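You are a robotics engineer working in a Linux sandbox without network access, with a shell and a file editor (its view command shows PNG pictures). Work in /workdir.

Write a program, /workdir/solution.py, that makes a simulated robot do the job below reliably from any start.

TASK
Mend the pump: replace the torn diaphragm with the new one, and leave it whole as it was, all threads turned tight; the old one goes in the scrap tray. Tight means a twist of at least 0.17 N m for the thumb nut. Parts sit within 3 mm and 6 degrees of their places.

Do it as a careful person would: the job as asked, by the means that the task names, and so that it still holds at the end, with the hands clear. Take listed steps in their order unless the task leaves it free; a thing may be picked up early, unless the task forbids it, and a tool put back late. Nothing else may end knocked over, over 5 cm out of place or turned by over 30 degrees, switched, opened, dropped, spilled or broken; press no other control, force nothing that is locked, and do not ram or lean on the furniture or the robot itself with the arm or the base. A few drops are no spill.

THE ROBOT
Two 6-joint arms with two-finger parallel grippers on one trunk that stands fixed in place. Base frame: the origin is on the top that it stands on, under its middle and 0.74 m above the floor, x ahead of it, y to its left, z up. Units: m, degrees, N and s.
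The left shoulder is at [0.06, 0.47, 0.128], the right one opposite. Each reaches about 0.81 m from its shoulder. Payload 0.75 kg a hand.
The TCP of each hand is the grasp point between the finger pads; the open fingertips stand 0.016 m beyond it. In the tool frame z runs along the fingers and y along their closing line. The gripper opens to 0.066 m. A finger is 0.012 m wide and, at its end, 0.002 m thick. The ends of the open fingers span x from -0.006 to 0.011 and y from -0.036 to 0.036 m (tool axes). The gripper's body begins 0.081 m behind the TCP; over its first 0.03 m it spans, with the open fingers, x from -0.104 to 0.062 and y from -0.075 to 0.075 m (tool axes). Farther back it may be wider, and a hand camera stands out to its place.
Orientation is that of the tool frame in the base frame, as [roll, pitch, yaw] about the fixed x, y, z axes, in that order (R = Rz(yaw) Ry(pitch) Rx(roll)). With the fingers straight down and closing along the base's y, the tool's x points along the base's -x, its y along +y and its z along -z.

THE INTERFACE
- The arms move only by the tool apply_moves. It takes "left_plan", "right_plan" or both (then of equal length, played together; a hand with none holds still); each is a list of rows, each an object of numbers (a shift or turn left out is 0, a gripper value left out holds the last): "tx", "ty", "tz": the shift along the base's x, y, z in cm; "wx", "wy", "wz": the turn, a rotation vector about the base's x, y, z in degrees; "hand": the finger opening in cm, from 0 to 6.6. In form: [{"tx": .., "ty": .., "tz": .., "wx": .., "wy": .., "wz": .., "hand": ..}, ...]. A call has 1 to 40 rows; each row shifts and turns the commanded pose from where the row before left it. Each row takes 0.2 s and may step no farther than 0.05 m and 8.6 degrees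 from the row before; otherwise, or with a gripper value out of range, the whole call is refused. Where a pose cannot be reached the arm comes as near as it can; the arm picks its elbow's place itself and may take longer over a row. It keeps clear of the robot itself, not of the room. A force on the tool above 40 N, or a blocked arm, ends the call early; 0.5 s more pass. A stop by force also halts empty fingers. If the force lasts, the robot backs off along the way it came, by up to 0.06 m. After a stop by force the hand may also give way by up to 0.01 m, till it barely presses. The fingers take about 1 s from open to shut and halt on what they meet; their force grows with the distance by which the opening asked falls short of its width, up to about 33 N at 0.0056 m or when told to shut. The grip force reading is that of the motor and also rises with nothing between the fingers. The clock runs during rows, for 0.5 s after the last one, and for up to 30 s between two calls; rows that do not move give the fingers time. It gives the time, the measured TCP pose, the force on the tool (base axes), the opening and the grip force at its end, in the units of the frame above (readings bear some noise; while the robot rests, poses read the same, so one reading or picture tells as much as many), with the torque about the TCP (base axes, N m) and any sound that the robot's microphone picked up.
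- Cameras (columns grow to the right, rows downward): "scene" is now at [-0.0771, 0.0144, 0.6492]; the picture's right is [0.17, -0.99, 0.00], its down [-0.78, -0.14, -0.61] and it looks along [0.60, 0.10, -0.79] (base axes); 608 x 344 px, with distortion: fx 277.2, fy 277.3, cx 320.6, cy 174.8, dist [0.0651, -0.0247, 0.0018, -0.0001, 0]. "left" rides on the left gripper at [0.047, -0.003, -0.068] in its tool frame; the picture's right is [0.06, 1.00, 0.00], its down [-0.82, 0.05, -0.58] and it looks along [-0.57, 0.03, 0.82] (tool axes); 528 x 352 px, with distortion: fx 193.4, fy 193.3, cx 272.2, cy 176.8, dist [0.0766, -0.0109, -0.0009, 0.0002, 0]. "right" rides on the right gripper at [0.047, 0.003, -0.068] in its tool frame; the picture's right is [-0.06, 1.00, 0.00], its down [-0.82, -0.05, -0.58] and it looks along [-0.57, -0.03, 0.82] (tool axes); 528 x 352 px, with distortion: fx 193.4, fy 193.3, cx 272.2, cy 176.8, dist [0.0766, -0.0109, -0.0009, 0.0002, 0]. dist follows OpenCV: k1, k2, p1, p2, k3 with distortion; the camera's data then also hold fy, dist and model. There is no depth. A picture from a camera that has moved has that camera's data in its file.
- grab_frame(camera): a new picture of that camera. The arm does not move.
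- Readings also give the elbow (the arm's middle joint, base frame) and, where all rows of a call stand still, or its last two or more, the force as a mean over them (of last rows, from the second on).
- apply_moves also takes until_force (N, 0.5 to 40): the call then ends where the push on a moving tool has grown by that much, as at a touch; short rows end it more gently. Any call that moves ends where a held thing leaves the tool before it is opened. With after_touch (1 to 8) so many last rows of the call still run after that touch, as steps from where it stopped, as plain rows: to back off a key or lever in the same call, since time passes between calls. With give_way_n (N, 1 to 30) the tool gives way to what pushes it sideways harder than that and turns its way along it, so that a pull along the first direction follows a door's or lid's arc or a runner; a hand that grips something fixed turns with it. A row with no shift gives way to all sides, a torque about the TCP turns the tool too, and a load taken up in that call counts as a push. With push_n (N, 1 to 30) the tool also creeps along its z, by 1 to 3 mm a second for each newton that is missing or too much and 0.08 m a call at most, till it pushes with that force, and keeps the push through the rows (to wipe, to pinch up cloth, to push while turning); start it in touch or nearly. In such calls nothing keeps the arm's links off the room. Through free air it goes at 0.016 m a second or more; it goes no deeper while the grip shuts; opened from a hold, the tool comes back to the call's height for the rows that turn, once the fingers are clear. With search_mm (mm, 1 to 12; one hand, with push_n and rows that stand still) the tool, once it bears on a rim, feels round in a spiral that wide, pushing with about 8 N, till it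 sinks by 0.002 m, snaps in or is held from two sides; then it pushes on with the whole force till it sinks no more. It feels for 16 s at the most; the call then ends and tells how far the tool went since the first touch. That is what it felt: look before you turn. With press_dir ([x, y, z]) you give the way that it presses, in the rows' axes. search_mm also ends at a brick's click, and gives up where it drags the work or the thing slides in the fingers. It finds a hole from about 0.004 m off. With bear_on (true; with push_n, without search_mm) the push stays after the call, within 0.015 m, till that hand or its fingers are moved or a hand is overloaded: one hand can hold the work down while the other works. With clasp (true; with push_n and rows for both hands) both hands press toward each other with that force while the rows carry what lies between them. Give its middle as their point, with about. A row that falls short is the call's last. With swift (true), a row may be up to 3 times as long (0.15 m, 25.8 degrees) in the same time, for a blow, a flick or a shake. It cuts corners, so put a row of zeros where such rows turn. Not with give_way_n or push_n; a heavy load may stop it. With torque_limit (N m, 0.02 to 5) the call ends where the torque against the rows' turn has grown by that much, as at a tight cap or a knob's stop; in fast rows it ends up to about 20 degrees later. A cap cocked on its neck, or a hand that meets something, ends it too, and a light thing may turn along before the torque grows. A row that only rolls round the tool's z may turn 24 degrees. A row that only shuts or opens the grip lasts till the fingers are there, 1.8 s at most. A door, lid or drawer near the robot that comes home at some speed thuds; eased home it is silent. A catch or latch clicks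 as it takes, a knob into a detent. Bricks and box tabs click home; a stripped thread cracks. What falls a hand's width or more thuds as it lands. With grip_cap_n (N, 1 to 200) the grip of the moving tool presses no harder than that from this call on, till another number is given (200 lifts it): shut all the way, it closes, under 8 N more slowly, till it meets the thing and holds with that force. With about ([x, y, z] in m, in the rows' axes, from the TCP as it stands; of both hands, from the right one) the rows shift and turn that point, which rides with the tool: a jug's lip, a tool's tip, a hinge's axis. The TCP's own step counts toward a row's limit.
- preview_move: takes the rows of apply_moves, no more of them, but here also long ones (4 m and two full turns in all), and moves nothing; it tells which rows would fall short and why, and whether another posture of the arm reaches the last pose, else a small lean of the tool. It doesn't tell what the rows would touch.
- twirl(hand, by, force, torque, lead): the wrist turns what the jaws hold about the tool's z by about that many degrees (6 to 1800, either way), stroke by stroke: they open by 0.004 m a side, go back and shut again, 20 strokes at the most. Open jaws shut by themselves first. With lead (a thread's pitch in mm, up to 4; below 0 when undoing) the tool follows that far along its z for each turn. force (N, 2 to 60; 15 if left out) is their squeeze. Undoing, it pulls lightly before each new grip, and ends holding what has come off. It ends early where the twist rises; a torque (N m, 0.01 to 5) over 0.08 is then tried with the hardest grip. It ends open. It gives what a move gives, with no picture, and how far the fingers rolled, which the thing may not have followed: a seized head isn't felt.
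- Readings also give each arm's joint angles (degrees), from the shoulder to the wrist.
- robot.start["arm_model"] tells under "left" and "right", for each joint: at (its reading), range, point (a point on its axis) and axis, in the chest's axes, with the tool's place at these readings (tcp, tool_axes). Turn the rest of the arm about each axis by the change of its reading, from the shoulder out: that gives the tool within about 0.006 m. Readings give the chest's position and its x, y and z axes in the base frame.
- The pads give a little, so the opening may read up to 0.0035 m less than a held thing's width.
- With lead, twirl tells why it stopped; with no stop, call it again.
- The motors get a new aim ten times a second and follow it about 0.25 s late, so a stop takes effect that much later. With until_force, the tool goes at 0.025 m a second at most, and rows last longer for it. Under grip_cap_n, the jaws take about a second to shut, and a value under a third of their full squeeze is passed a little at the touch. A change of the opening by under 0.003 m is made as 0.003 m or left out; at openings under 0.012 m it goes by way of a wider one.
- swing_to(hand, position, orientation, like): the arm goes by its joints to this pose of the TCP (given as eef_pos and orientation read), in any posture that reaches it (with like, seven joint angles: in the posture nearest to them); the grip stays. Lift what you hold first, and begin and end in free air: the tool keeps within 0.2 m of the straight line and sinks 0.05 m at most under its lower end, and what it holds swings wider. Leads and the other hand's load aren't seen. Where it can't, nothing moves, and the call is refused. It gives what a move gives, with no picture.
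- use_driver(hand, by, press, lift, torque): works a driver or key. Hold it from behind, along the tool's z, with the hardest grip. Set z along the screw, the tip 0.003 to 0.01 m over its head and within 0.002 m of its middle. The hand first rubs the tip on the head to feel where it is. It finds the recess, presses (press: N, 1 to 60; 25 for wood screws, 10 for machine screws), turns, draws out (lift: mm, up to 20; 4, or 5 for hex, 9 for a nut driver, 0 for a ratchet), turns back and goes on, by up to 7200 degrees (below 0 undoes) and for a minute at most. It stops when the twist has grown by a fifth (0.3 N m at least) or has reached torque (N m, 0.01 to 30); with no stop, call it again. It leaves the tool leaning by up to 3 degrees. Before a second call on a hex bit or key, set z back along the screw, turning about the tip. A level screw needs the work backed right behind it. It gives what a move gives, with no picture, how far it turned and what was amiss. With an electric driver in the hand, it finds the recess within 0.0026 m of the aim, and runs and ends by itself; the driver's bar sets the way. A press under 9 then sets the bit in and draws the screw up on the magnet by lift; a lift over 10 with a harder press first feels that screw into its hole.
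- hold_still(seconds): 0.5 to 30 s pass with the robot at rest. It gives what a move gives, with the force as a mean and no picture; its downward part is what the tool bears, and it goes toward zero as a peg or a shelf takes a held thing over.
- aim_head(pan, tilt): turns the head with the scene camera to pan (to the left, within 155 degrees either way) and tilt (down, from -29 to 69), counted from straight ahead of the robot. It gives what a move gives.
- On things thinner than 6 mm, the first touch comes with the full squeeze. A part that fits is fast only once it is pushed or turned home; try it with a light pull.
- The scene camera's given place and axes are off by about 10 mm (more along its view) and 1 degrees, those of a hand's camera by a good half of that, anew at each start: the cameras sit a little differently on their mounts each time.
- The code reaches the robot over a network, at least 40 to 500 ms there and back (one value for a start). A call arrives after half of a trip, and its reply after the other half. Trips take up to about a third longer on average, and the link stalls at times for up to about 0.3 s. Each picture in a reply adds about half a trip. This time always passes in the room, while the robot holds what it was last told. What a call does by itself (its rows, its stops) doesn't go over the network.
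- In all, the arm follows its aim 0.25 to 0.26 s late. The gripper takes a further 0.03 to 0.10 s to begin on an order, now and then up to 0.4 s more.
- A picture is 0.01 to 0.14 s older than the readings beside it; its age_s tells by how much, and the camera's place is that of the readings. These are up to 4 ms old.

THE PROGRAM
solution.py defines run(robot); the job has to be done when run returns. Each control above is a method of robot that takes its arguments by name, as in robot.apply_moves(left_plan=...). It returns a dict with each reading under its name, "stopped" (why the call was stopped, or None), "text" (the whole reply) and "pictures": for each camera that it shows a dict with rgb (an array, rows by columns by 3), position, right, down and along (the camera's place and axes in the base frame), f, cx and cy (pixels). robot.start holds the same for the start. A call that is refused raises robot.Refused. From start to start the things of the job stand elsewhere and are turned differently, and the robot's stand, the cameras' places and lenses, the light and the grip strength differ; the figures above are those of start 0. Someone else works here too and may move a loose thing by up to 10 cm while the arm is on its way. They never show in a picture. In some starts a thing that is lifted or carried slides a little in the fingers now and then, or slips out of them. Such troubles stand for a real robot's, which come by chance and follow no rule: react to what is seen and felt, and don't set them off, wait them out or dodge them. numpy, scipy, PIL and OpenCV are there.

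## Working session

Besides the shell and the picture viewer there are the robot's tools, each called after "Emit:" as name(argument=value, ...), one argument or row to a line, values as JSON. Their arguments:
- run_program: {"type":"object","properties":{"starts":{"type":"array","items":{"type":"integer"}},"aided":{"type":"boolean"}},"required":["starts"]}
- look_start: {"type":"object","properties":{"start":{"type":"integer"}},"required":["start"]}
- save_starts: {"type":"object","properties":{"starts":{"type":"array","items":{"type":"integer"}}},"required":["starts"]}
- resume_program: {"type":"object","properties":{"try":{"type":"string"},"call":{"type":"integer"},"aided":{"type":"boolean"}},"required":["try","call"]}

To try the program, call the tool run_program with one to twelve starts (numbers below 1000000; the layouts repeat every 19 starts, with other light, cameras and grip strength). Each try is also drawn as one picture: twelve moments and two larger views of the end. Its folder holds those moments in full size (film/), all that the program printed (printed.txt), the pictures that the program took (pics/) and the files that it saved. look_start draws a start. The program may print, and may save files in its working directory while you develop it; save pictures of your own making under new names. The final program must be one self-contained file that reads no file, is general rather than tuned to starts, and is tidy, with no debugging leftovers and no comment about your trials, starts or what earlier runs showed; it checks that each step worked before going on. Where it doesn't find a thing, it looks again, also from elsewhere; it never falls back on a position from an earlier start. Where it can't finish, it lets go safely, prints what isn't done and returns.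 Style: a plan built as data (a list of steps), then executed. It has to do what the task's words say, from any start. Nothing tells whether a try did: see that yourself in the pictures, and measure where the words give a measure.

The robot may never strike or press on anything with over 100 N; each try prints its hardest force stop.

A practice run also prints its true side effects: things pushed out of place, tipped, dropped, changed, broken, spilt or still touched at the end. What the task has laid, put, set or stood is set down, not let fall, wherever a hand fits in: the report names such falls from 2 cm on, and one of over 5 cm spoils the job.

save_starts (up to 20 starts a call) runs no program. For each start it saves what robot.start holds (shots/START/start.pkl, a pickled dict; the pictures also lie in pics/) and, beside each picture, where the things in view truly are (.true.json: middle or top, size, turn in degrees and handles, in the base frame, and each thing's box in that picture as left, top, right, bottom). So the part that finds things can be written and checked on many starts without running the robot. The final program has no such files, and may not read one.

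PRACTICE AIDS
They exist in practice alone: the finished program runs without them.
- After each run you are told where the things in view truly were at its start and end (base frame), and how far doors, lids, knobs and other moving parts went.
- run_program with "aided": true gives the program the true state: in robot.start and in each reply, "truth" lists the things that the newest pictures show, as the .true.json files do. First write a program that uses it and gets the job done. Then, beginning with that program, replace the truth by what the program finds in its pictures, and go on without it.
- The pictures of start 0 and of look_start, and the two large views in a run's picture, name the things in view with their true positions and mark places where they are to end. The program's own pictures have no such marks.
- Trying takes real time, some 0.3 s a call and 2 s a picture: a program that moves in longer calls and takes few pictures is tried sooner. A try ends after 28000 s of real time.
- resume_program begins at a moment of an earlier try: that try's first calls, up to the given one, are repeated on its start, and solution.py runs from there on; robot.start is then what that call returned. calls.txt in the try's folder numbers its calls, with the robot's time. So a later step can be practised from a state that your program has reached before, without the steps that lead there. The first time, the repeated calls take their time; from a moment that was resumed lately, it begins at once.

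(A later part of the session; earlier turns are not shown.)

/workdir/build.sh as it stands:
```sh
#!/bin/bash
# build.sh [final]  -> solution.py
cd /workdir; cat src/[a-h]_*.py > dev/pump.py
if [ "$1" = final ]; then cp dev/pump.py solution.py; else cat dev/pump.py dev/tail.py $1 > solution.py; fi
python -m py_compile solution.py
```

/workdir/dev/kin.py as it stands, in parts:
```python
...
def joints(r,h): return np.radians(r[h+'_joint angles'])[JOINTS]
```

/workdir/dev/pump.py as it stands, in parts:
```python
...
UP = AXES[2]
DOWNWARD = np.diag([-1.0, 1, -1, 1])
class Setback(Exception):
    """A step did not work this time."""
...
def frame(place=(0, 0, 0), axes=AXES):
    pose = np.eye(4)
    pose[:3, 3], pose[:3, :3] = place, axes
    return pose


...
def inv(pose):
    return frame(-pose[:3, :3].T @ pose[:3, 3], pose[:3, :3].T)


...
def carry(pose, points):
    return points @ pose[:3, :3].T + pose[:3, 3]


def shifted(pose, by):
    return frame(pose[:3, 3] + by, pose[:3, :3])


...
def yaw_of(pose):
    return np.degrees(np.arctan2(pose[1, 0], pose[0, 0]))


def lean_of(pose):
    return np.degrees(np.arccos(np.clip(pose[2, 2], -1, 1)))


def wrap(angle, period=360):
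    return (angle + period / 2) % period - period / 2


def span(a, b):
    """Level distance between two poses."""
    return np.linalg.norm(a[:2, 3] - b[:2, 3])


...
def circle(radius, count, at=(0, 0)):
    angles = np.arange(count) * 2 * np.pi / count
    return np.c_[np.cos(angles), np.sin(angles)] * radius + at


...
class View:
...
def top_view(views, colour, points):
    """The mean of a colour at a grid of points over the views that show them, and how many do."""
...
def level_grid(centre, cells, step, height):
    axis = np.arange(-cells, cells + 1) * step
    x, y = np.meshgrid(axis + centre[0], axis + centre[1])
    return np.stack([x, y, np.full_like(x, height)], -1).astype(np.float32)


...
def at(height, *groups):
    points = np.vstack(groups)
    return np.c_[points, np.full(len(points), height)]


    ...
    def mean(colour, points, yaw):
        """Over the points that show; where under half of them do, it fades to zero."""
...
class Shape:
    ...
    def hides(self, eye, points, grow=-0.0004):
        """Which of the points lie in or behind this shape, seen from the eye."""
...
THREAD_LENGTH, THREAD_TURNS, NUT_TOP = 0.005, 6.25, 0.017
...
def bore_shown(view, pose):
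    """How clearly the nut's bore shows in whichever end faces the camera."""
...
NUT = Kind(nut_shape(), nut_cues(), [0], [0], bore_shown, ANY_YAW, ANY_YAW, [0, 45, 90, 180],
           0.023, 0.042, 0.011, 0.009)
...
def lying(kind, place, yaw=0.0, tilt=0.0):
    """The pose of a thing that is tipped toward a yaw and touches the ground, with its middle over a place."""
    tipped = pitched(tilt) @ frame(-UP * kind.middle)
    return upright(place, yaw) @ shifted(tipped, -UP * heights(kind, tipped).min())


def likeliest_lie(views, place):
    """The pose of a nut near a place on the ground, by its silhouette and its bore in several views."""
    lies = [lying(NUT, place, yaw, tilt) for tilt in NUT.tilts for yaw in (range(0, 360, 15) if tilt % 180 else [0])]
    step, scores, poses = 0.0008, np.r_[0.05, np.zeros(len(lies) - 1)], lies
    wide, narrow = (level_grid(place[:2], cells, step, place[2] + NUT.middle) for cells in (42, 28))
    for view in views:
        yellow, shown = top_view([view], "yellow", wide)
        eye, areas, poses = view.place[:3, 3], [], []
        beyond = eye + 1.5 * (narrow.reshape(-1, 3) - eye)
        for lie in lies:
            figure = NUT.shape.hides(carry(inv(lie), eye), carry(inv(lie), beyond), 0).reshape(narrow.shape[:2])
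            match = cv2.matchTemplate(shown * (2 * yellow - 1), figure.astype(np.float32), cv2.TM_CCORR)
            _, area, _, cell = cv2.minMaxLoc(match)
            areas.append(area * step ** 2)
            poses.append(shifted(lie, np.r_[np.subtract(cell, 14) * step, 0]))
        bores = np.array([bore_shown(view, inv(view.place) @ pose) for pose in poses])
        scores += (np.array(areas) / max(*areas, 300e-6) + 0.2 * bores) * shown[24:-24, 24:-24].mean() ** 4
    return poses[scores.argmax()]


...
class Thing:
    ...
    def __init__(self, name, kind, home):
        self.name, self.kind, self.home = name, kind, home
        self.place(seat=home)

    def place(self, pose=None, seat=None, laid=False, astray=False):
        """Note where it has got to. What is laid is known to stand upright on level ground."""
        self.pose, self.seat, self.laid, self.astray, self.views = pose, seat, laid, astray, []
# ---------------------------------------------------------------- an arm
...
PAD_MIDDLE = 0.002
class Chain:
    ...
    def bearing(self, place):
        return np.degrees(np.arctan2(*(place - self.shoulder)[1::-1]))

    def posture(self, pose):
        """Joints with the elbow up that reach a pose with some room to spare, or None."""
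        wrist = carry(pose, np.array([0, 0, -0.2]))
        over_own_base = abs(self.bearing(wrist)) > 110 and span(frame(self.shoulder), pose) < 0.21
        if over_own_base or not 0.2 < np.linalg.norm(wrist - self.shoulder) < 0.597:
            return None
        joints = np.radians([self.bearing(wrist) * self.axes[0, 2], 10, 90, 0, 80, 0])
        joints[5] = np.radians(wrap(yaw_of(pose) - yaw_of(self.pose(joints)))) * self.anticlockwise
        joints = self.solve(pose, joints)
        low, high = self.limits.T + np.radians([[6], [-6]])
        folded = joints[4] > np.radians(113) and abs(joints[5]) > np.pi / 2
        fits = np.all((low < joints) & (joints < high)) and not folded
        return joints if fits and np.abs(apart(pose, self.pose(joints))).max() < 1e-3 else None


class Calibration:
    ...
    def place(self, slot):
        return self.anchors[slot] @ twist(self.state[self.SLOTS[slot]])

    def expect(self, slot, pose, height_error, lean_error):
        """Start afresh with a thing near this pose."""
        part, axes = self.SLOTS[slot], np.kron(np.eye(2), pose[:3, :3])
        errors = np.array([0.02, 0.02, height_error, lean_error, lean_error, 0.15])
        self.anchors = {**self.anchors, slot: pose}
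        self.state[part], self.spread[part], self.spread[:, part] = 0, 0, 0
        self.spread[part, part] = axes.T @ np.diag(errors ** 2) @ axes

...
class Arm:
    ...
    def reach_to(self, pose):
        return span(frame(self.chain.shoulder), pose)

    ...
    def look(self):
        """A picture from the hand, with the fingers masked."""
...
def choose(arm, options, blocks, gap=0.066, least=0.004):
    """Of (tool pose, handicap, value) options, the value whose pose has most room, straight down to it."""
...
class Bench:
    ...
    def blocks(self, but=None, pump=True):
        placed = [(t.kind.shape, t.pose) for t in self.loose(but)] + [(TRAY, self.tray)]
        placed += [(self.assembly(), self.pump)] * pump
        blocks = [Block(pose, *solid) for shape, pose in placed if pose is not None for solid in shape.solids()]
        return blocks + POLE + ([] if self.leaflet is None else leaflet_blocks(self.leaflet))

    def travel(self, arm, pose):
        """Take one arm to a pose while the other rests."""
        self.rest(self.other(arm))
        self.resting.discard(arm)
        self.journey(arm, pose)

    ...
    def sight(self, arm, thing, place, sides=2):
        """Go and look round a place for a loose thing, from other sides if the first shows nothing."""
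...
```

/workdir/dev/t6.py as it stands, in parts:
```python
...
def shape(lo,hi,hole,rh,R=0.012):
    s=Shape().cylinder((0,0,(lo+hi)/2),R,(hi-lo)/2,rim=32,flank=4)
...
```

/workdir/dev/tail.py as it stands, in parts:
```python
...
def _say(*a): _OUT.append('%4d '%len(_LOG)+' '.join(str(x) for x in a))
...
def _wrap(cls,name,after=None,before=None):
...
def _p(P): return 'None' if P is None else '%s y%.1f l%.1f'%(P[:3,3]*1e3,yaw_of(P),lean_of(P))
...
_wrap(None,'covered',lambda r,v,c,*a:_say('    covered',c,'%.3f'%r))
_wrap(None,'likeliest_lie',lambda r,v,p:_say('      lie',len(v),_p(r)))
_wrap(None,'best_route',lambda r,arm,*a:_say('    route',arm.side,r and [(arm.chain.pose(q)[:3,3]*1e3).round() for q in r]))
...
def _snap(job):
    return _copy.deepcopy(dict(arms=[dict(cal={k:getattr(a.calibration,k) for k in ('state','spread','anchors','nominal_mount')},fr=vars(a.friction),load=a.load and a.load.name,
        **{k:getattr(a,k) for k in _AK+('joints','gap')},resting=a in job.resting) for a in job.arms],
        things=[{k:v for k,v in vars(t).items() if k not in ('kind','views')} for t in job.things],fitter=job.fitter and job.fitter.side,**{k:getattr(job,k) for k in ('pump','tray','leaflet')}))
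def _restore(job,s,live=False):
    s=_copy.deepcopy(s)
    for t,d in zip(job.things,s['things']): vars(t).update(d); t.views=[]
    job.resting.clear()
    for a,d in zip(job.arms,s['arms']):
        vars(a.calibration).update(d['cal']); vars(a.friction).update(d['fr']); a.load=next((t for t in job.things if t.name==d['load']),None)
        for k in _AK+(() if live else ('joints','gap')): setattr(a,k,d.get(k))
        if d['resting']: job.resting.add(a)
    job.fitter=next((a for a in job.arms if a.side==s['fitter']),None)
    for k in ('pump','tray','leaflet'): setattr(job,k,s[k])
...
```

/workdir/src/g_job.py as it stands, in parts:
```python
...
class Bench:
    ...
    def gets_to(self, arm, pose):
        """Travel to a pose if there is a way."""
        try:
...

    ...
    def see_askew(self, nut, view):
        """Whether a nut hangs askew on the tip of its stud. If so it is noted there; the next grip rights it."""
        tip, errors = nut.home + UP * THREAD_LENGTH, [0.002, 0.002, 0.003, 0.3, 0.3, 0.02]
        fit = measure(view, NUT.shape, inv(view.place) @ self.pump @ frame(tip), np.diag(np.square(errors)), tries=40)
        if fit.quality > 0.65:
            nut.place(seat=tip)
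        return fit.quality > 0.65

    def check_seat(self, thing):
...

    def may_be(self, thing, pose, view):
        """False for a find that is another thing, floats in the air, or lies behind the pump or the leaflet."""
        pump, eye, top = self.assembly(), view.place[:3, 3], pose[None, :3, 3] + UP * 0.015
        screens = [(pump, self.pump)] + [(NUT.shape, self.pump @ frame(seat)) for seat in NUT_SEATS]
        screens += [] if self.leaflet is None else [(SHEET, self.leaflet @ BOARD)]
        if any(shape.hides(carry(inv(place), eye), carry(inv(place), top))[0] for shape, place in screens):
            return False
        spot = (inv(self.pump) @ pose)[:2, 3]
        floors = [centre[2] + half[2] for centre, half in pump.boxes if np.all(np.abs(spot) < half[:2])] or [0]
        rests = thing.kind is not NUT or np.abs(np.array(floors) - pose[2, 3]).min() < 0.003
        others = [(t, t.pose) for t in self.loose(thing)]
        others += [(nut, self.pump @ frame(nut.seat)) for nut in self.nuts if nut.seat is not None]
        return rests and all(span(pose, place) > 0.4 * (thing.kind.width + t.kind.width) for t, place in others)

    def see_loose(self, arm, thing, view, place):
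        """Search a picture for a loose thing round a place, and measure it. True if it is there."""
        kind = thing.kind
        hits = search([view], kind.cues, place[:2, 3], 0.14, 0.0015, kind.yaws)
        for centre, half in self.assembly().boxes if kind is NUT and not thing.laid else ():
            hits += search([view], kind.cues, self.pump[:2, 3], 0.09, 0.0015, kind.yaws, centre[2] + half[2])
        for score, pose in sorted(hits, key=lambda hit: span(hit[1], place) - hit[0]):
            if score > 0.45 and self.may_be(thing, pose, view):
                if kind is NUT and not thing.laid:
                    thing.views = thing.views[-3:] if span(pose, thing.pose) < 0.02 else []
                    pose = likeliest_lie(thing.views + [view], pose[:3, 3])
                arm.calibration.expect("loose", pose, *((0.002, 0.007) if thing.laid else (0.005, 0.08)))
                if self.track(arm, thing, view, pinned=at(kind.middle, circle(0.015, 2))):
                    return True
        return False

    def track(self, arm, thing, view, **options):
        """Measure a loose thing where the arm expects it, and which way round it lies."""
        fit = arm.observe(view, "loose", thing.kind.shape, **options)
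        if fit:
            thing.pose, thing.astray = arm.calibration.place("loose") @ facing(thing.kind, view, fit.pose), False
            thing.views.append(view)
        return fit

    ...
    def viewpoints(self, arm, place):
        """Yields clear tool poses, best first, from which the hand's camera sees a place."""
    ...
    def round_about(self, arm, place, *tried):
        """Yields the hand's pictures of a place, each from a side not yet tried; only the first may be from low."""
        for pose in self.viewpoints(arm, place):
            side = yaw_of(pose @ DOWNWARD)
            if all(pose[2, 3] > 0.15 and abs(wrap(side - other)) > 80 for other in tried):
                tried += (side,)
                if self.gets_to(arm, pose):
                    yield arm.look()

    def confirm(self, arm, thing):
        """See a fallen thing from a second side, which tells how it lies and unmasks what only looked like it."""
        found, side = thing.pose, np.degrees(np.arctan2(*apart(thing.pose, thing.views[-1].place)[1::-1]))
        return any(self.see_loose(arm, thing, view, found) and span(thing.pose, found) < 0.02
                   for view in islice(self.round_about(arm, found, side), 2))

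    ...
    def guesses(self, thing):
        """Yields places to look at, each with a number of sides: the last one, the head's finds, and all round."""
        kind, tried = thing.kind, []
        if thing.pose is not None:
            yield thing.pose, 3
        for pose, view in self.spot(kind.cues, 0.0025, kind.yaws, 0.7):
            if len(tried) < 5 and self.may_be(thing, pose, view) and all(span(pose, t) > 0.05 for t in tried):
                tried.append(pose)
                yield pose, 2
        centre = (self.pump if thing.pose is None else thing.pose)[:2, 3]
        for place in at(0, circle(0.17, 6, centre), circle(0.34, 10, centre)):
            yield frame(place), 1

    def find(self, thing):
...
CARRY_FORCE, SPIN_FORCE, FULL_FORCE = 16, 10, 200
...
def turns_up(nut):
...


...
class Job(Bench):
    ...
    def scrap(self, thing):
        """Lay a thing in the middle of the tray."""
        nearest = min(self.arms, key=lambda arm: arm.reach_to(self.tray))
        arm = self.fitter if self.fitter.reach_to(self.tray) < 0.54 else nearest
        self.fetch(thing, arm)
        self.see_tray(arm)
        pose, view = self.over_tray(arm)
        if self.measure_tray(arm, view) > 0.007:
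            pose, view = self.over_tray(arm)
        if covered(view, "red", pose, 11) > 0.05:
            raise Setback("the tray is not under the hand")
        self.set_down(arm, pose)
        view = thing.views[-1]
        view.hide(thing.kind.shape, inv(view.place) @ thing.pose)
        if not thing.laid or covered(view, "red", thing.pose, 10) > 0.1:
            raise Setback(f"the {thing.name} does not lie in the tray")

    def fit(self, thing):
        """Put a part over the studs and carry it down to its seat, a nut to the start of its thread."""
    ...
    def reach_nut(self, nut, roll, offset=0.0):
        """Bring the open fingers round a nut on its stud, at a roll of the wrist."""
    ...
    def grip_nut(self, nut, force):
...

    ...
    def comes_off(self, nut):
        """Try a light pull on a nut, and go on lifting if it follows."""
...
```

View /workdir/pics/hulls.png

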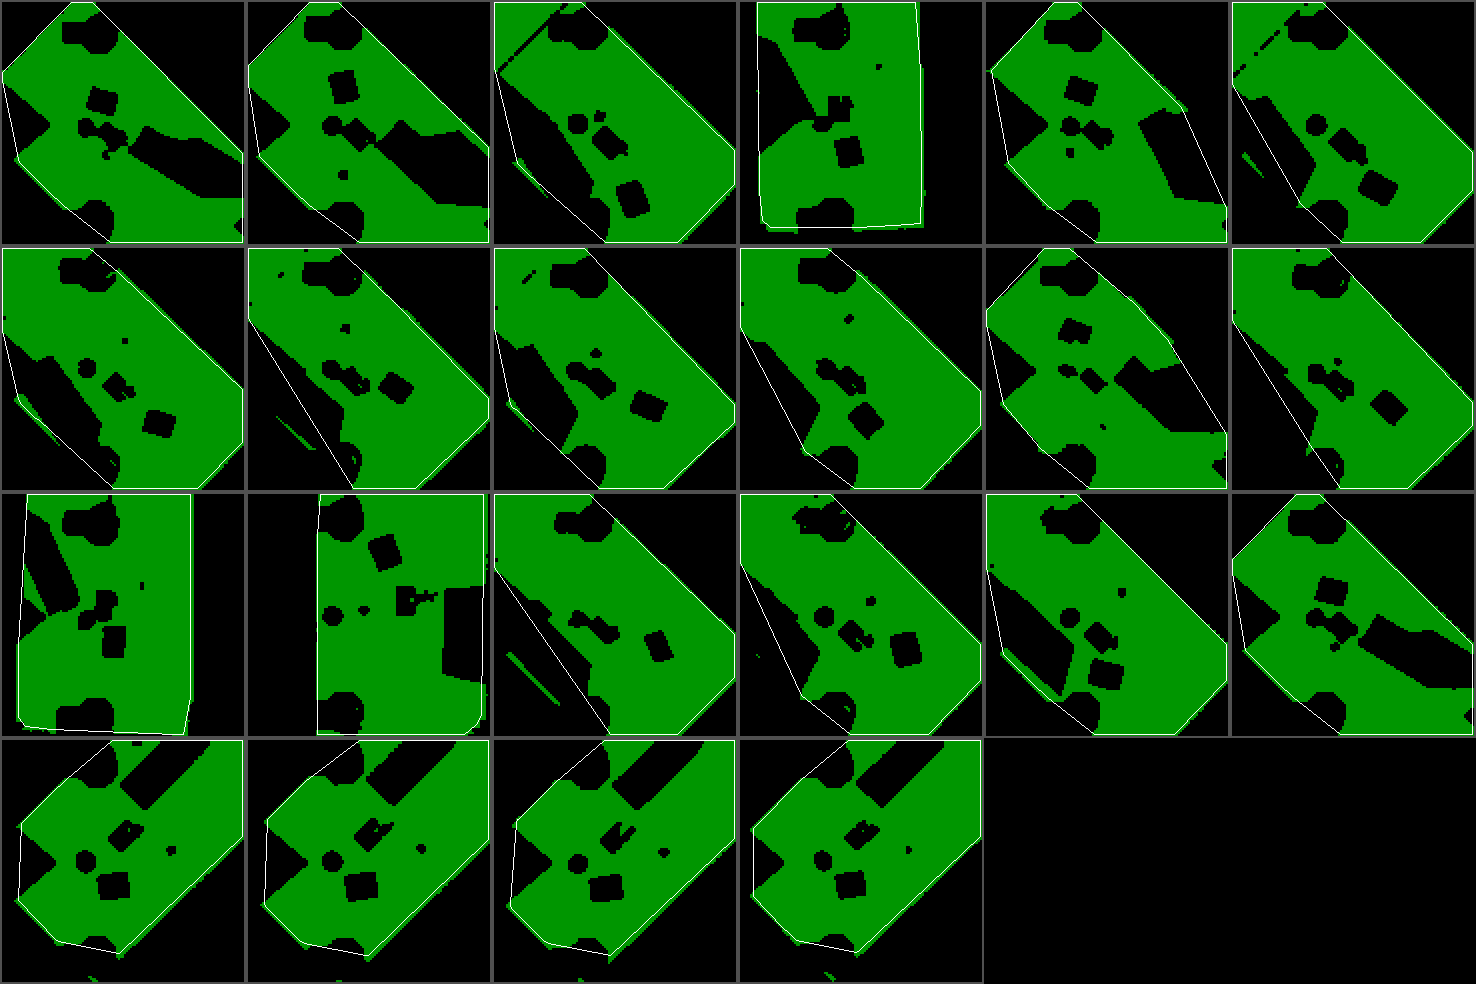

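```bash
cd /workdir; cp -r src src_048; python - <<'P'
import sys; sys.path.insert(0,'dev'); from ed import sub
sub('e','''        """Joints with the elbow up that reach a pose with some room to spare, or None."""
        wrist = carry(pose, np.array([0, 0, -0.2]))
        over_own_base = abs(self.bearing(wrist)) > 110 and span(frame(self.shoulder), pose) < 0.21
        if over_own_base or not 0.2 < np.linalg.norm(wrist - self.shoulder) < 0.597:
            return None
''','''        """Joints with the elbow up that reach a pose on the inner side with some room to spare, or None."""
        wrist, (ahead, aside, _) = carry(pose, np.array([0, 0, -0.2])), pose[:3, 3] - self.shoulder
        outboard = self.bearing(wrist) * np.sign(self.shoulder[1]) > 10
        over_own_base = np.hypot(ahead - np.clip(ahead, -0.07, 0), aside) < 0.15
        if outboard or over_own_base or not 0.2 < np.linalg.norm(wrist - self.shoulder) < 0.597:
            return None
''')
sub('e','''        folded = joints[4] > np.radians(113) and abs(joints[5]) > np.pi / 2
        fits = np.all((low < joints) & (joints < high)) and not folded
''','''        most_bend = 113 if abs(joints[5]) > np.pi / 2 else 180
        fits = np.all((low < joints) & (joints < high)) and 15 < np.degrees(joints[4]) < most_bend
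''')
sub('d','''def likeliest_lie(views, place):
    """The pose of a nut near a place on the ground, by its silhouette and its bore in several views."""
    lies = [lying(NUT, place, yaw, tilt) for tilt in NUT.tilts for yaw in (range(0, 360, 15) if tilt % 180 else [0])]
    step, scores, poses = 0.0008, np.r_[0.05, np.zeros(len(lies) - 1)], lies
    wide, narrow = (level_grid(place[:2], cells, step, place[2] + NUT.middle) for cells in (42, 28))
    for view in views:
        yellow, shown = top_view([view], "yellow", wide)
        eye, areas, poses = view.place[:3, 3], [], []
        beyond = eye + 1.5 * (narrow.reshape(-1, 3) - eye)
        for lie in lies:
            figure = NUT.shape.hides(carry(inv(lie), eye), carry(inv(lie), beyond), 0).reshape(narrow.shape[:2])
            match = cv2.matchTemplate(shown * (2 * yellow - 1), figure.astype(np.float32), cv2.TM_CCORR)
            _, area, _, cell = cv2.minMaxLoc(match)
            areas.append(area * step ** 2)
            poses.append(shifted(lie, np.r_[np.subtract(cell, 14) * step, 0]))
        bores = np.array([bore_shown(view, inv(view.place) @ pose) for pose in poses])
        scores += (np.array(areas) / max(*areas, 300e-6) + 0.2 * bores) * shown[24:-24, 24:-24].mean() ** 4
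    return poses[scores.argmax()]
''','''def nut_lies(view, place):
    """A pose near a place for each way that a nut can lie, and a view's votes for them, by silhouette and bore."""
    lies = [lying(NUT, place, yaw, tilt) for tilt in NUT.tilts for yaw in (range(0, 360, 15) if tilt % 180 else [0])]
    step, eye, areas, poses = 0.0008, view.place[:3, 3], [], []
    wide, narrow = (level_grid(place[:2], cells, step, place[2] + NUT.middle) for cells in (42, 28))
    yellow, shown = top_view([view], "yellow", wide)
    beyond = eye + 1.5 * (narrow.reshape(-1, 3) - eye)
    for lie in lies:
        figure = NUT.shape.hides(carry(inv(lie), eye), carry(inv(lie), beyond), 0).reshape(narrow.shape[:2])
        match = cv2.matchTemplate(shown * (2 * yellow - 1), figure.astype(np.float32), cv2.TM_CCORR)
        _, area, _, cell = cv2.minMaxLoc(match)
        areas.append(area * step ** 2)
        poses.append(shifted(lie, np.r_[np.subtract(cell, 14) * step, 0]))
    marks = [0.2 * bore_shown(view, inv(view.place) @ pose) + 0.05 * (lean_of(pose) < 1) for pose in poses]
    return poses, (np.array(areas) / max(*areas, 300e-6) + marks) * shown[24:-24, 24:-24].mean() ** 4
''')
sub('d','''        self.place(seat=home)
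''','''        self.last_view = None
        self.place(seat=home)
''')
sub('d','self.astray, self.views = pose, seat, laid, astray, []','self.astray, self.votes = pose, seat, laid, astray, 0')
sub('g','''            if score > 0.45 and self.may_be(thing, pose, view):
                if kind is NUT and not thing.laid:
                    thing.views = thing.views[-3:] if span(pose, thing.pose) < 0.02 else []
                    pose = likeliest_lie(thing.views + [view], pose[:3, 3])
                arm.calibration.expect("loose", pose, *((0.002, 0.007) if thing.laid else (0.005, 0.08)))
                if self.track(arm, thing, view, pinned=at(kind.middle, circle(0.015, 2))):
                    return True
''','''            if score > 0.45 and self.may_be(thing, pose, view):
                votes = 0
                if kind is NUT and not thing.laid:
                    lies, votes = nut_lies(view, pose[:3, 3])
                    votes += 0.8 * thing.votes * (span(pose, thing.pose) < 0.04)
                    pose = lies[votes.argmax()]
                arm.calibration.expect("loose", pose, *((0.002, 0.007) if thing.laid else (0.005, 0.08)))
                if self.track(arm, thing, view, pinned=at(kind.middle, circle(0.015, 2)), tries=48):
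                    thing.votes = votes
                    return True
''')
sub('g','            thing.views.append(view)\n','            thing.last_view = view\n')
sub('g','thing.views[-1].place','thing.last_view.place')
sub('g','view = thing.views[-1]','view = thing.last_view')
sub('g','''        """Yields the hand's pictures of a place, each from a side not yet tried; only the first may be from low."""
        for pose in self.viewpoints(arm, place):
            side = yaw_of(pose @ DOWNWARD)
            if all(pose[2, 3] > 0.15 and abs(wrap(side - other)) > 80 for other in tried):
                tried += (side,)
                if self.gets_to(arm, pose):
                    yield arm.look()
''','''        """Yields the hand's pictures of a place from side after side, at first well away from those tried."""
        for least in (80, 25):
            for pose in self.viewpoints(arm, place):
                side = yaw_of(pose @ DOWNWARD)
                if all(abs(wrap(side - other)) > least for other in tried):
                    tried += (side,)
                    if self.gets_to(arm, pose):
                        yield arm.look()
''')
sub('g','''        if fit.quality > 0.65:
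            nut.place(seat=tip)
        return fit.quality > 0.65
''','''        if askew := fit.quality > 0.72:
            nut.place(seat=tip)
        return askew
''')
sub('g','''    def may_be(self, thing, pose, view):
        """False for a find that is another thing, floats in the air, or lies behind the pump or the leaflet."""
''','''    def on_bench(self, pose):
        outline = cv2.convexHull(self.free[self.free[:, 2] > 0.015, :2].astype(np.float32))
        return cv2.pointPolygonTest(outline, pose[:2, 3].tolist(), True) > -0.01

    def may_be(self, thing, pose, view):
        """False for a find that is another thing, rests on nothing, or lies behind the pump or the leaflet."""
''')
sub('g','''        rests = thing.kind is not NUT or np.abs(np.array(floors) - pose[2, 3]).min() < 0.003
''','''        rests = self.on_bench(pose) and (thing.kind is not NUT or np.abs(np.array(floors) - pose[2, 3]).min() < 0.003)
''')
sub('g','''        for place in at(0, circle(0.17, 6, centre), circle(0.34, 10, centre)):
            yield frame(place), 1
''','''        for place in filter(self.on_bench, map(frame, at(0, circle(0.17, 6, centre), circle(0.34, 10, centre)))):
            yield place, 1
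''')
sub('dev/tail.py',"_wrap(None,'likeliest_lie',lambda r,v,p:_say('      lie',len(v),_p(r)))","_wrap(None,'nut_lies',lambda r,v,p:_say('      lie',_p(r[0][r[1].argmax()])))")
sub('dev/tail.py',"('kind','views')","('kind','last_view')")
sub('dev/tail.py',"; t.views=[]","; t.votes=d.get('votes',0)")
P
./build.sh; cd runs; grep -h "stopped short\|come loose" 048_*/printed.txt; grep -l "stopped short\|come loose" 048_*/printed.txt
```

```text
[138] back: the fingers stopped short on the way down
[264] back: the first nut does not come loose
[286] back: the first nut does not come loose
[303] back: the first nut does not come loose
[137] back: the first nut does not come loose
[154] back: the first nut does not come loose
[290] back: the fingers stopped short on the way down
[299] back: the fingers stopped short on the way down
[310] back: the fingers stopped short on the way down
[319] back: the fingers stopped short on the way down
048_start0/printed.txt
048_start1/printed.txt
048_start225/printed.txt
048_start3/printed.txt
```

```bash
cd /workdir/runs; for r in 048_start1 048_start225 048_start3 048_start0; do echo == $r; grep -n "DROP\|RESULT\|stopped short\|come loose" $r/printed.txt | cut -c1-170; done; awk '$1>=243 && $1<=330' 048_start1/trace.txt | cut -c1-170 | head -120
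```

```text
== 048_start1
1:[117] DROP path [([317.0, 128.0, 9.0], 0), ([152.0, 122.0, 146.0], 0)]
2:[146] RESULT True 29
3:[150] DROP path [([228.0, 111.0, 21.0], 0), ([152.0, 122.0, 146.0], 0)]
5:[231] RESULT True 81
6:[243] DROP stud [([152.0, 69.0, 151.0], 0), ([152.0, 122.0, 146.0], 0)]
7:[264] back: the first nut does not come loose
8:[286] back: the first nut does not come loose
9:[303] back: the first nut does not come loose
10:[340] RESULT True 97
11:[345] DROP path [([368.0, 214.0, 11.0], 90), ([152.0, 122.0, 146.0], 0)]
12:[411] RESULT True 66
13:[415] DROP path [([279.0, 163.0, 9.0], 0), ([152.0, 122.0, 146.0], 0)]
14:[441] RESULT True 26
15:[453] DROP stud [([152.0, 69.0, 151.0], 0), ([152.0, 122.0, 146.0], 0)]
16:[481] RESULT True 28
17:[490] DROP pump [([70.0, -139.0, 11.0], 90), ([152.0, 122.0, 146.0], 0)]
18:[571] RESULT True 81
19:[584] DROP stud [([144.0, 81.0, 149.0], 46), ([152.0, 122.0, 146.0], 0)]
20:[699] RESULT True 115
== 048_start225
1:[113] DROP stud [([108.0, -94.0, 151.0], 0), ([71.0, -57.0, 146.0], 0)]
2:[137] back: the first nut does not come loose
3:[154] back: the first nut does not come loose
4:[193] RESULT True 80
5:[201] DROP pump [([382.0, 157.0, 11.0], 90), ([71.0, -57.0, 146.0], 0)]
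10:[260] RESULT False 59
11:[344] DROP path [([382.0, 157.0, 11.0], 90), ([127.0, -164.0, 9.0], 0)]
12:[415] RESULT True 71
13:[427] DROP stud [([382.0, 157.0, 11.0], 90), ([69.0, -54.0, 153.0], 33)]
14:[460] RESULT True 33
15:[466] DROP path [([382.0, 157.0, 11.0], 90), ([134.0, -188.0, 9.0], 0)]
16:[494] RESULT True 28
17:[498] DROP path [([382.0, 157.0, 11.0], 90), ([140.0, -203.0, 9.0], 0)]
18:[525] RESULT True 27
19:[529] DROP low [([382.0, 157.0, 11.0], 90), ([142.0, -203.0, 9.0], 0)]
20:[555] RESULT True 26
21:[566] DROP pump [([382.0, 157.0, 11.0], 90), ([80.0, -67.0, 149.0], 90)]
24:[727] RESULT True 161
== 048_start3
1:[125] DROP low [([215.0, 231.0, 9.0], 0), ([131.0, 20.0, 146.0], 0)]
2:[154] RESULT True 29
3:[161] DROP pump [([-11.0, 143.0, 11.0], 90), ([131.0, 20.0, 146.0], 0)]
5:[263] RESULT True 102
6:[276] DROP stud [([149.0, 60.0, 149.0], 90), ([131.0, 20.0, 146.0], 0)]
7:[290] back: the fingers stopped short on the way down
8:[299] back: the fingers stopped short on the way down
9:[310] back: the fingers stopped short on the way down
10:[319] back: the fingers stopped short on the way down
11:[319] RESULT False 43
12:[398] DROP path [([149.0, 60.0, 149.0], 90), ([170.0, 132.0, 9.0], 0)]
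17:[444] RESULT False 46
== 048_start0
1:[109] DROP path [([294.0, 110.0, 11.0], 90), ([152.0, 122.0, 146.0], 0)]
2:[138] back: the fingers stopped short on the way down
3:[225] RESULT True 116
4:[236] DROP pump [([178.0, -3.0, 9.0], 180), ([152.0, 122.0, 146.0], 0)]
6:[341] RESULT True 105
7:[353] DROP pump [([162.0, -283.0, 9.0], 180), ([152.0, 122.0, 146.0], 0)]
9:[544] RESULT True 191
10:[548] DROP path [([265.0, 227.0, 9.0], 0), ([152.0, 122.0, 146.0], 0)]
11:[572] RESULT True 24
12:[576] DROP path [([222.0, 257.0, 9.0], 0), ([152.0, 122.0, 146.0], 0)]
13:[604] RESULT True 28
14:[609] DROP low [([253.0, 259.0, 9.0], 0), ([152.0, 122.0, 146.0], 0)]
15:[637] RESULT True 28
16:[641] DROP path [([231.0, 206.0, 11.0], 90), ([152.0, 122.0, 146.0], 0)]
20:[837] RESULT True 196
21:[841] DROP low [([304.0, 309.0, 9.0], 0), ([152.0, 122.0, 146.0], 0)]
22:[866] RESULT True 25
 243 !! DROP stud [([152.0, 69.0, 151.0], 0), ([152.0, 122.0, 146.0], 0)]
 243 STEP back
 243 > recover
 245 > fetch first nut left
 245 > find first nut [145.2  67.2 151.7] y104.5 l0.2
 245     route left [array([150., 121., 250.])]
 247       fit#39 q0.80 [ 0.1 -0.1 -0.1 -0.   0.   0. ]
 247       fit#40 q0.81 [ 0.1 -0.2  2.2 -0.   0.1  0. ]
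 247     seated first nut True [-18.5 -18.5 142.7]
 247 > undo first nut
 247     route left [array([155.,  64., 195.])]
 250       fit#41 q0.88 [-0.1  0.1 -0.  -0.   0.1 -0. ]
 252     settle [-0.5  0.8  0.1  0.  -0.1  0. ]
 257     lower [ 1.  -0.9  1.  -0.1 -0.1  0.1] F[-0.4 -0.8  2.5]
 259     settle [-0.2  0.2 -0.8  0.4  0.   0.1]
 259 > shut_on left first nut
 261     roll -12 Mz -0.25 F[ 0.7  1.1 -0.1] gap 0.0227 True
 262     roll -1 Mz -0.11 F[ 0.4  0.  -0.6] gap 0.0221 True
 263     roll 7 Mz -0.51 F[ 1.4 -2.   1. ] gap 0.0224 True
 264     roll 18 Mz -0.31 F[ 0.8 -0.8  0. ] gap 0.023 True
 264 !! back: the first nut does not come loose
 264 > recover
 266 > fetch first nut left
 266 > undo first nut
 266     route left [array([157.,  64., 210.]), array([155.,  64., 195.])]
 270       fit#42 q0.92 [-0.  -0.2  0.1 -0.   0.1 -0. ]
 276     settle [-0.1 -0.4 -1.5 -0.1  0.1  0. ]
 281     lower [-0.3 -0.6  0.5 -0.2 -0.1 -0.1] F[ 0.2 -5.5  1.6]
 281     settle [-0.3 -0.6  0.5 -0.2 -0.1 -0.1]
 281 > shut_on left first nut
 283     roll -11 Mz -0.22 F[ 1.  -0.8  0.5] gap 0.0227 True
 284     roll -1 Mz -0.1 F[1.4 0.1 0. ] gap 0.0221 True
 285     roll 8 Mz -0.46 F[ 2.2 -0.3 -0.2] gap 0.0224 True
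 286     roll 19 Mz -0.29 F[ 3.2 -0.5 -0.1] gap 0.023 True
 286 !! back: the first nut does not come loose
 286 > recover
 288 > fetch first nut left
 288 > undo first nut
 288     route left [array([156.,  64., 210.]), array([155.,  64., 195.])]
 292       fit#43 q0.88 [-0.1  0.4 -0.  -0.   0.  -0. ]
 294     settle [ 0.2  0.4 -1.7 -0.   0.2 -0.1]
 298     lower [-0.1  0.4  0.8 -0.2 -0.2 -0. ] F[ 0.6 -1.3  1.5]
 298     settle [-0.1  0.4  0.8 -0.2 -0.2 -0. ]
 298 > shut_on left first nut
 300     roll -11 Mz -0.21 F[ 1.1 -0.5  0.4] gap 0.0227 True
 301     roll -1 Mz -0.17 F[ 0.5 -1.8 -0.1] gap 0.0221 True
 302     roll 8 Mz -0.42 F[1.7 0.1 0. ] gap 0.0224 True
 303     roll 18 Mz -0.3 F[0.4 0.1 0.4] gap 0.023 True
 303 !! back: the first nut does not come loose
 303 > recover
 305 > fetch first nut left
 305 > undo first nut
 305     route left [array([157.,  64., 210.]), array([155.,  64., 195.])]
 309       fit#44 q0.89 [-0.  -0.   0.2 -0.   0.  -0. ]
 312     settle [-0.2  0.6 -1.3  0.2 -0.1  0.1]
 317     lower [ 1.1 -0.8 -0.   0.1  0.  -0.2] F[-0.4  0.5  2.1]
 321     settle [-0.2  0.6  0.5 -0.   0.1 -0. ]
 321 > shut_on left first nut
 323     roll -10 Mz 0.0 F[-0.4  1.   0.1] gap 0.0227 True
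 324     roll -1 Mz 0.03 F[0.3 2.  0. ] gap 0.0227 True
 325     roll 9 Mz -0.01 F[-0.4  2.9 -1.1] gap 0.0227 True
 326     roll 20 Mz -0.03 F[0.1 1.9 0.2] gap 0.0227 True
 330     settle [ 0.3  0.4  0.6  0.2 -0.   0.1]
 330 > shut_on left first nut
```

```bash
cd /workdir; python - <<'P'
import sys; sys.path.insert(0,'dev'); from ed import sub
sub('g','''        self.reach_nut(nut, (low + high) / 2 - 20, PAD_MIDDLE)
        self.grip_nut(nut, FULL_FORCE)
''','''        self.reach_nut(nut, (low + high) / 2 - 20, PAD_MIDDLE)
        if turns_up(nut) > 0.8 * THREAD_TURNS:
            self.grip_nut(nut, CARRY_FORCE)
            if self.comes_off(nut):
                return
        self.grip_nut(nut, FULL_FORCE)
''')
P
./build.sh; cd dev; python t53.py
```

```text
start3 left fitter 407 [175.3 133.8  -0.1] y-0.0 l0.9 [90, 0] | base -4([210, 96, 10]) narrow -1([74, 54, 6]) roll 1([74, 54, 6]) yaw -4([9, 0, 0]) any 5([74, 54, 6])
start3 right  411 [186.1 137.5  11.9] y12.4 l93.0 [90, 0] | base -13([27, 27, 14]) narrow -13([27, 27, 14]) roll -11([27, 27, 14]) yaw -12([27, 27, 14]) any -10([27, 27, 14])
start5 left fitter 159 [114.9 147.8  11.7] y-136.8 l89.9 [90, 0] | base 2([74, 54, 6]) narrow 4([74, 54, 6]) roll 3([74, 54, 6]) yaw 3([74, 54, 6]) any 21([74, 54, 6])
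start5 right  163 [110.3 153.4  11.7] y34.3 l91.2 [90, 0] | base -7([27, 27, 14]) narrow -7([27, 27, 14]) roll -7([27, 27, 14]) yaw -7([27, 27, 14]) any -6([27, 27, 14])
start5 left fitter 349 [ 60.  -18.1  11.8] y-9.0 l91.6 [90, 90] | base -12([27, 27, 14]) narrow -13([0, 0, 20]) roll -12([0, 0, 20]) yaw -12([0, 0, 20]) any -14([0, 0, 20])
start5 right  354 [ 29.3 -16.4  12. ] y-138.5 l90.1 [90, 90] | base -41([0, 0, 20]) narrow -39([0, 0, 20]) roll -40([0, 0, 20]) yaw -35([0, 0, 20]) any -26([0, 0, 20])
start6 left fitter 637 [ -5.5 115.9  14.3] y-180.0 l179.0 [180, 0] | base -15([210, 30, 149]) narrow -12([210, 96, 10]) roll -3([210, 96, 10]) yaw -10([210, 96, 10]) any -6([210, 96, 10])
start6 right  640 [ -9.8 126.9  -0.3] y0.0 l1.2 [180, 0] | base -13([0, 0, 20]) narrow -13([0, 0, 20]) roll -13([0, 0, 20]) yaw -13([0, 0, 20]) any -11([210, 96, 10])
start9 left fitter 464 [210.6  83.7  11.8] y-18.3 l86.9 [94, 0] | base -1([74, 54, 6]) narrow 0([74, 54, 6]) roll 3([74, 54, 6]) yaw 4([74, 54, 6]) any 7([74, 54, 6])
start9 right  472 [242.1  91.5  11.4] y167.2 l90.4 [94, 0] | base -1000([27, 27, 1]) narrow -1000([27, 27, 1]) roll 22([74, 54, 6]) yaw 28([74, 54, 6]) any 25([74, 54, 6])
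start10 left fitter 249 [ 36.4 194.9  11.9] y-108.3 l89.9 [90, 0] | base -24([210, 96, 10]) narrow -22([210, 30, 149]) roll -23([210, 96, 10]) yaw -24([210, 96, 10]) any -7([210, 96, 10])
start231 left fitter 692 [ 83.8 -53.7   4.1] y-179.1 l45.5 [90, 90] | base -2([9, 0, 0]) narrow -2([9, 0, 0]) roll 5([27, 27, 14]) yaw 0([27, 27, 14]) any -1([0, 0, 20])
start231 right  697 [ 76.  -33.2  11.7] y105.5 l95.3 [90, 90] | base 2([75, 2, 15]) narrow 2([75, 2, 15]) roll 2([75, 2, 15]) yaw 2([75, 2, 15]) any 2([75, 2, 15])
start6 left fitter 436 [ 59.4 -64.3   4.1] y-120.0 l46.2 [180, 0] | base -24([0, 0, 290]) narrow -24([0, 0, 290]) roll 2([210, 30, 149]) yaw -12([0, 0, 290]) any 17([27, 27, 1])
start6 right  446 [ 45.8 -66.4  16.6] y-180.0 l178.9 [180, 0] | base 15([27, 27, 1]) narrow 16([0, 0, 20]) roll 15([27, 27, 1]) yaw 15([27, 27, 1]) any 15([0, 0, 20])
```

```bash
cd /workdir; python - <<'P'
import sys; sys.path.insert(0,'dev'); from ed import sub
sub('g','''        """Pick a loose thing up, with the first arm if it can."""
        kind, seen = thing.kind, False
        reach = {arm: arm.reach_to(thing.pose) for arm in self.arms}
        for arm in sorted(self.arms, key=lambda arm: 0 if arm is first and reach[arm] < 0.58 else reach[arm]):
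            if reach[arm] < 0.68 and self.sight(arm, thing, thing.pose):
                seen = True
                tool = choose(arm, self.grasps(arm, thing, thing.pose), self.blocks(but=thing), kind.opening, 0.002)
                if tool is not None:
                    break
        else:
            thing.place(thing.pose, astray=not seen)
            raise Setback(f"no hand can get at the {thing.name}" if seen else f"the {thing.name} is not where it was")
        self.travel(arm, shifted(tool, UP * 0.045))
''','''        """Pick a loose thing up."""
        kind, (arm, tool) = thing.kind, self.choose_grasp(thing, first)
        self.travel(arm, shifted(tool, UP * 0.045))
''')
sub('g','''    def take_up(self, thing, first):
''','''    def choose_grasp(self, thing, first):
        """An arm that has just seen a loose thing, the first if it can, and its grasp; a tight one only at need."""
        reach = {arm: arm.reach_to(thing.pose) for arm in self.arms}
        arms = sorted(self.arms, key=lambda arm: 0 if arm is first and reach[arm] < 0.58 else reach[arm])
        for least in (0.002, -0.005):
            seen = False
            for arm in arms:
                if reach[arm] < 0.68 and self.sight(arm, thing, thing.pose):
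                    seen, grasps = True, self.grasps(arm, thing, thing.pose)
                    if (tool := choose(arm, grasps, self.blocks(but=thing), thing.kind.opening, least)) is not None:
                        return arm, tool
            if not seen:
                thing.place(thing.pose, astray=True)
                raise Setback(f"the {thing.name} is not where it was")
        raise Setback(f"no hand can get at the {thing.name}")

    def take_up(self, thing, first):
''')
P
./build.sh dev/x2.py; awk 'length>120' src/*.py; python -m pyflakes dev/pump.py 2>&1 | head
```

```text
python3.13: No module named pyflakes
```

```bash
cd /workdir/runs; grep -l "slipped out" 03[0-9]_*/printed.txt 04[0-7]_*/printed.txt | wc -l; grep -h "slipped out" 0[0-3]*/printed.txt 04[0-7]_*/printed.txt | sed 's/.*: the//' | sort | uniq -c
```

```text
34
     20  first nut slipped out of the fingers
      6  head slipped out of the fingers
      4  new diaphragm slipped out of the fingers
     11  second nut slipped out of the fingers
     12  torn diaphragm slipped out of the fingers
```

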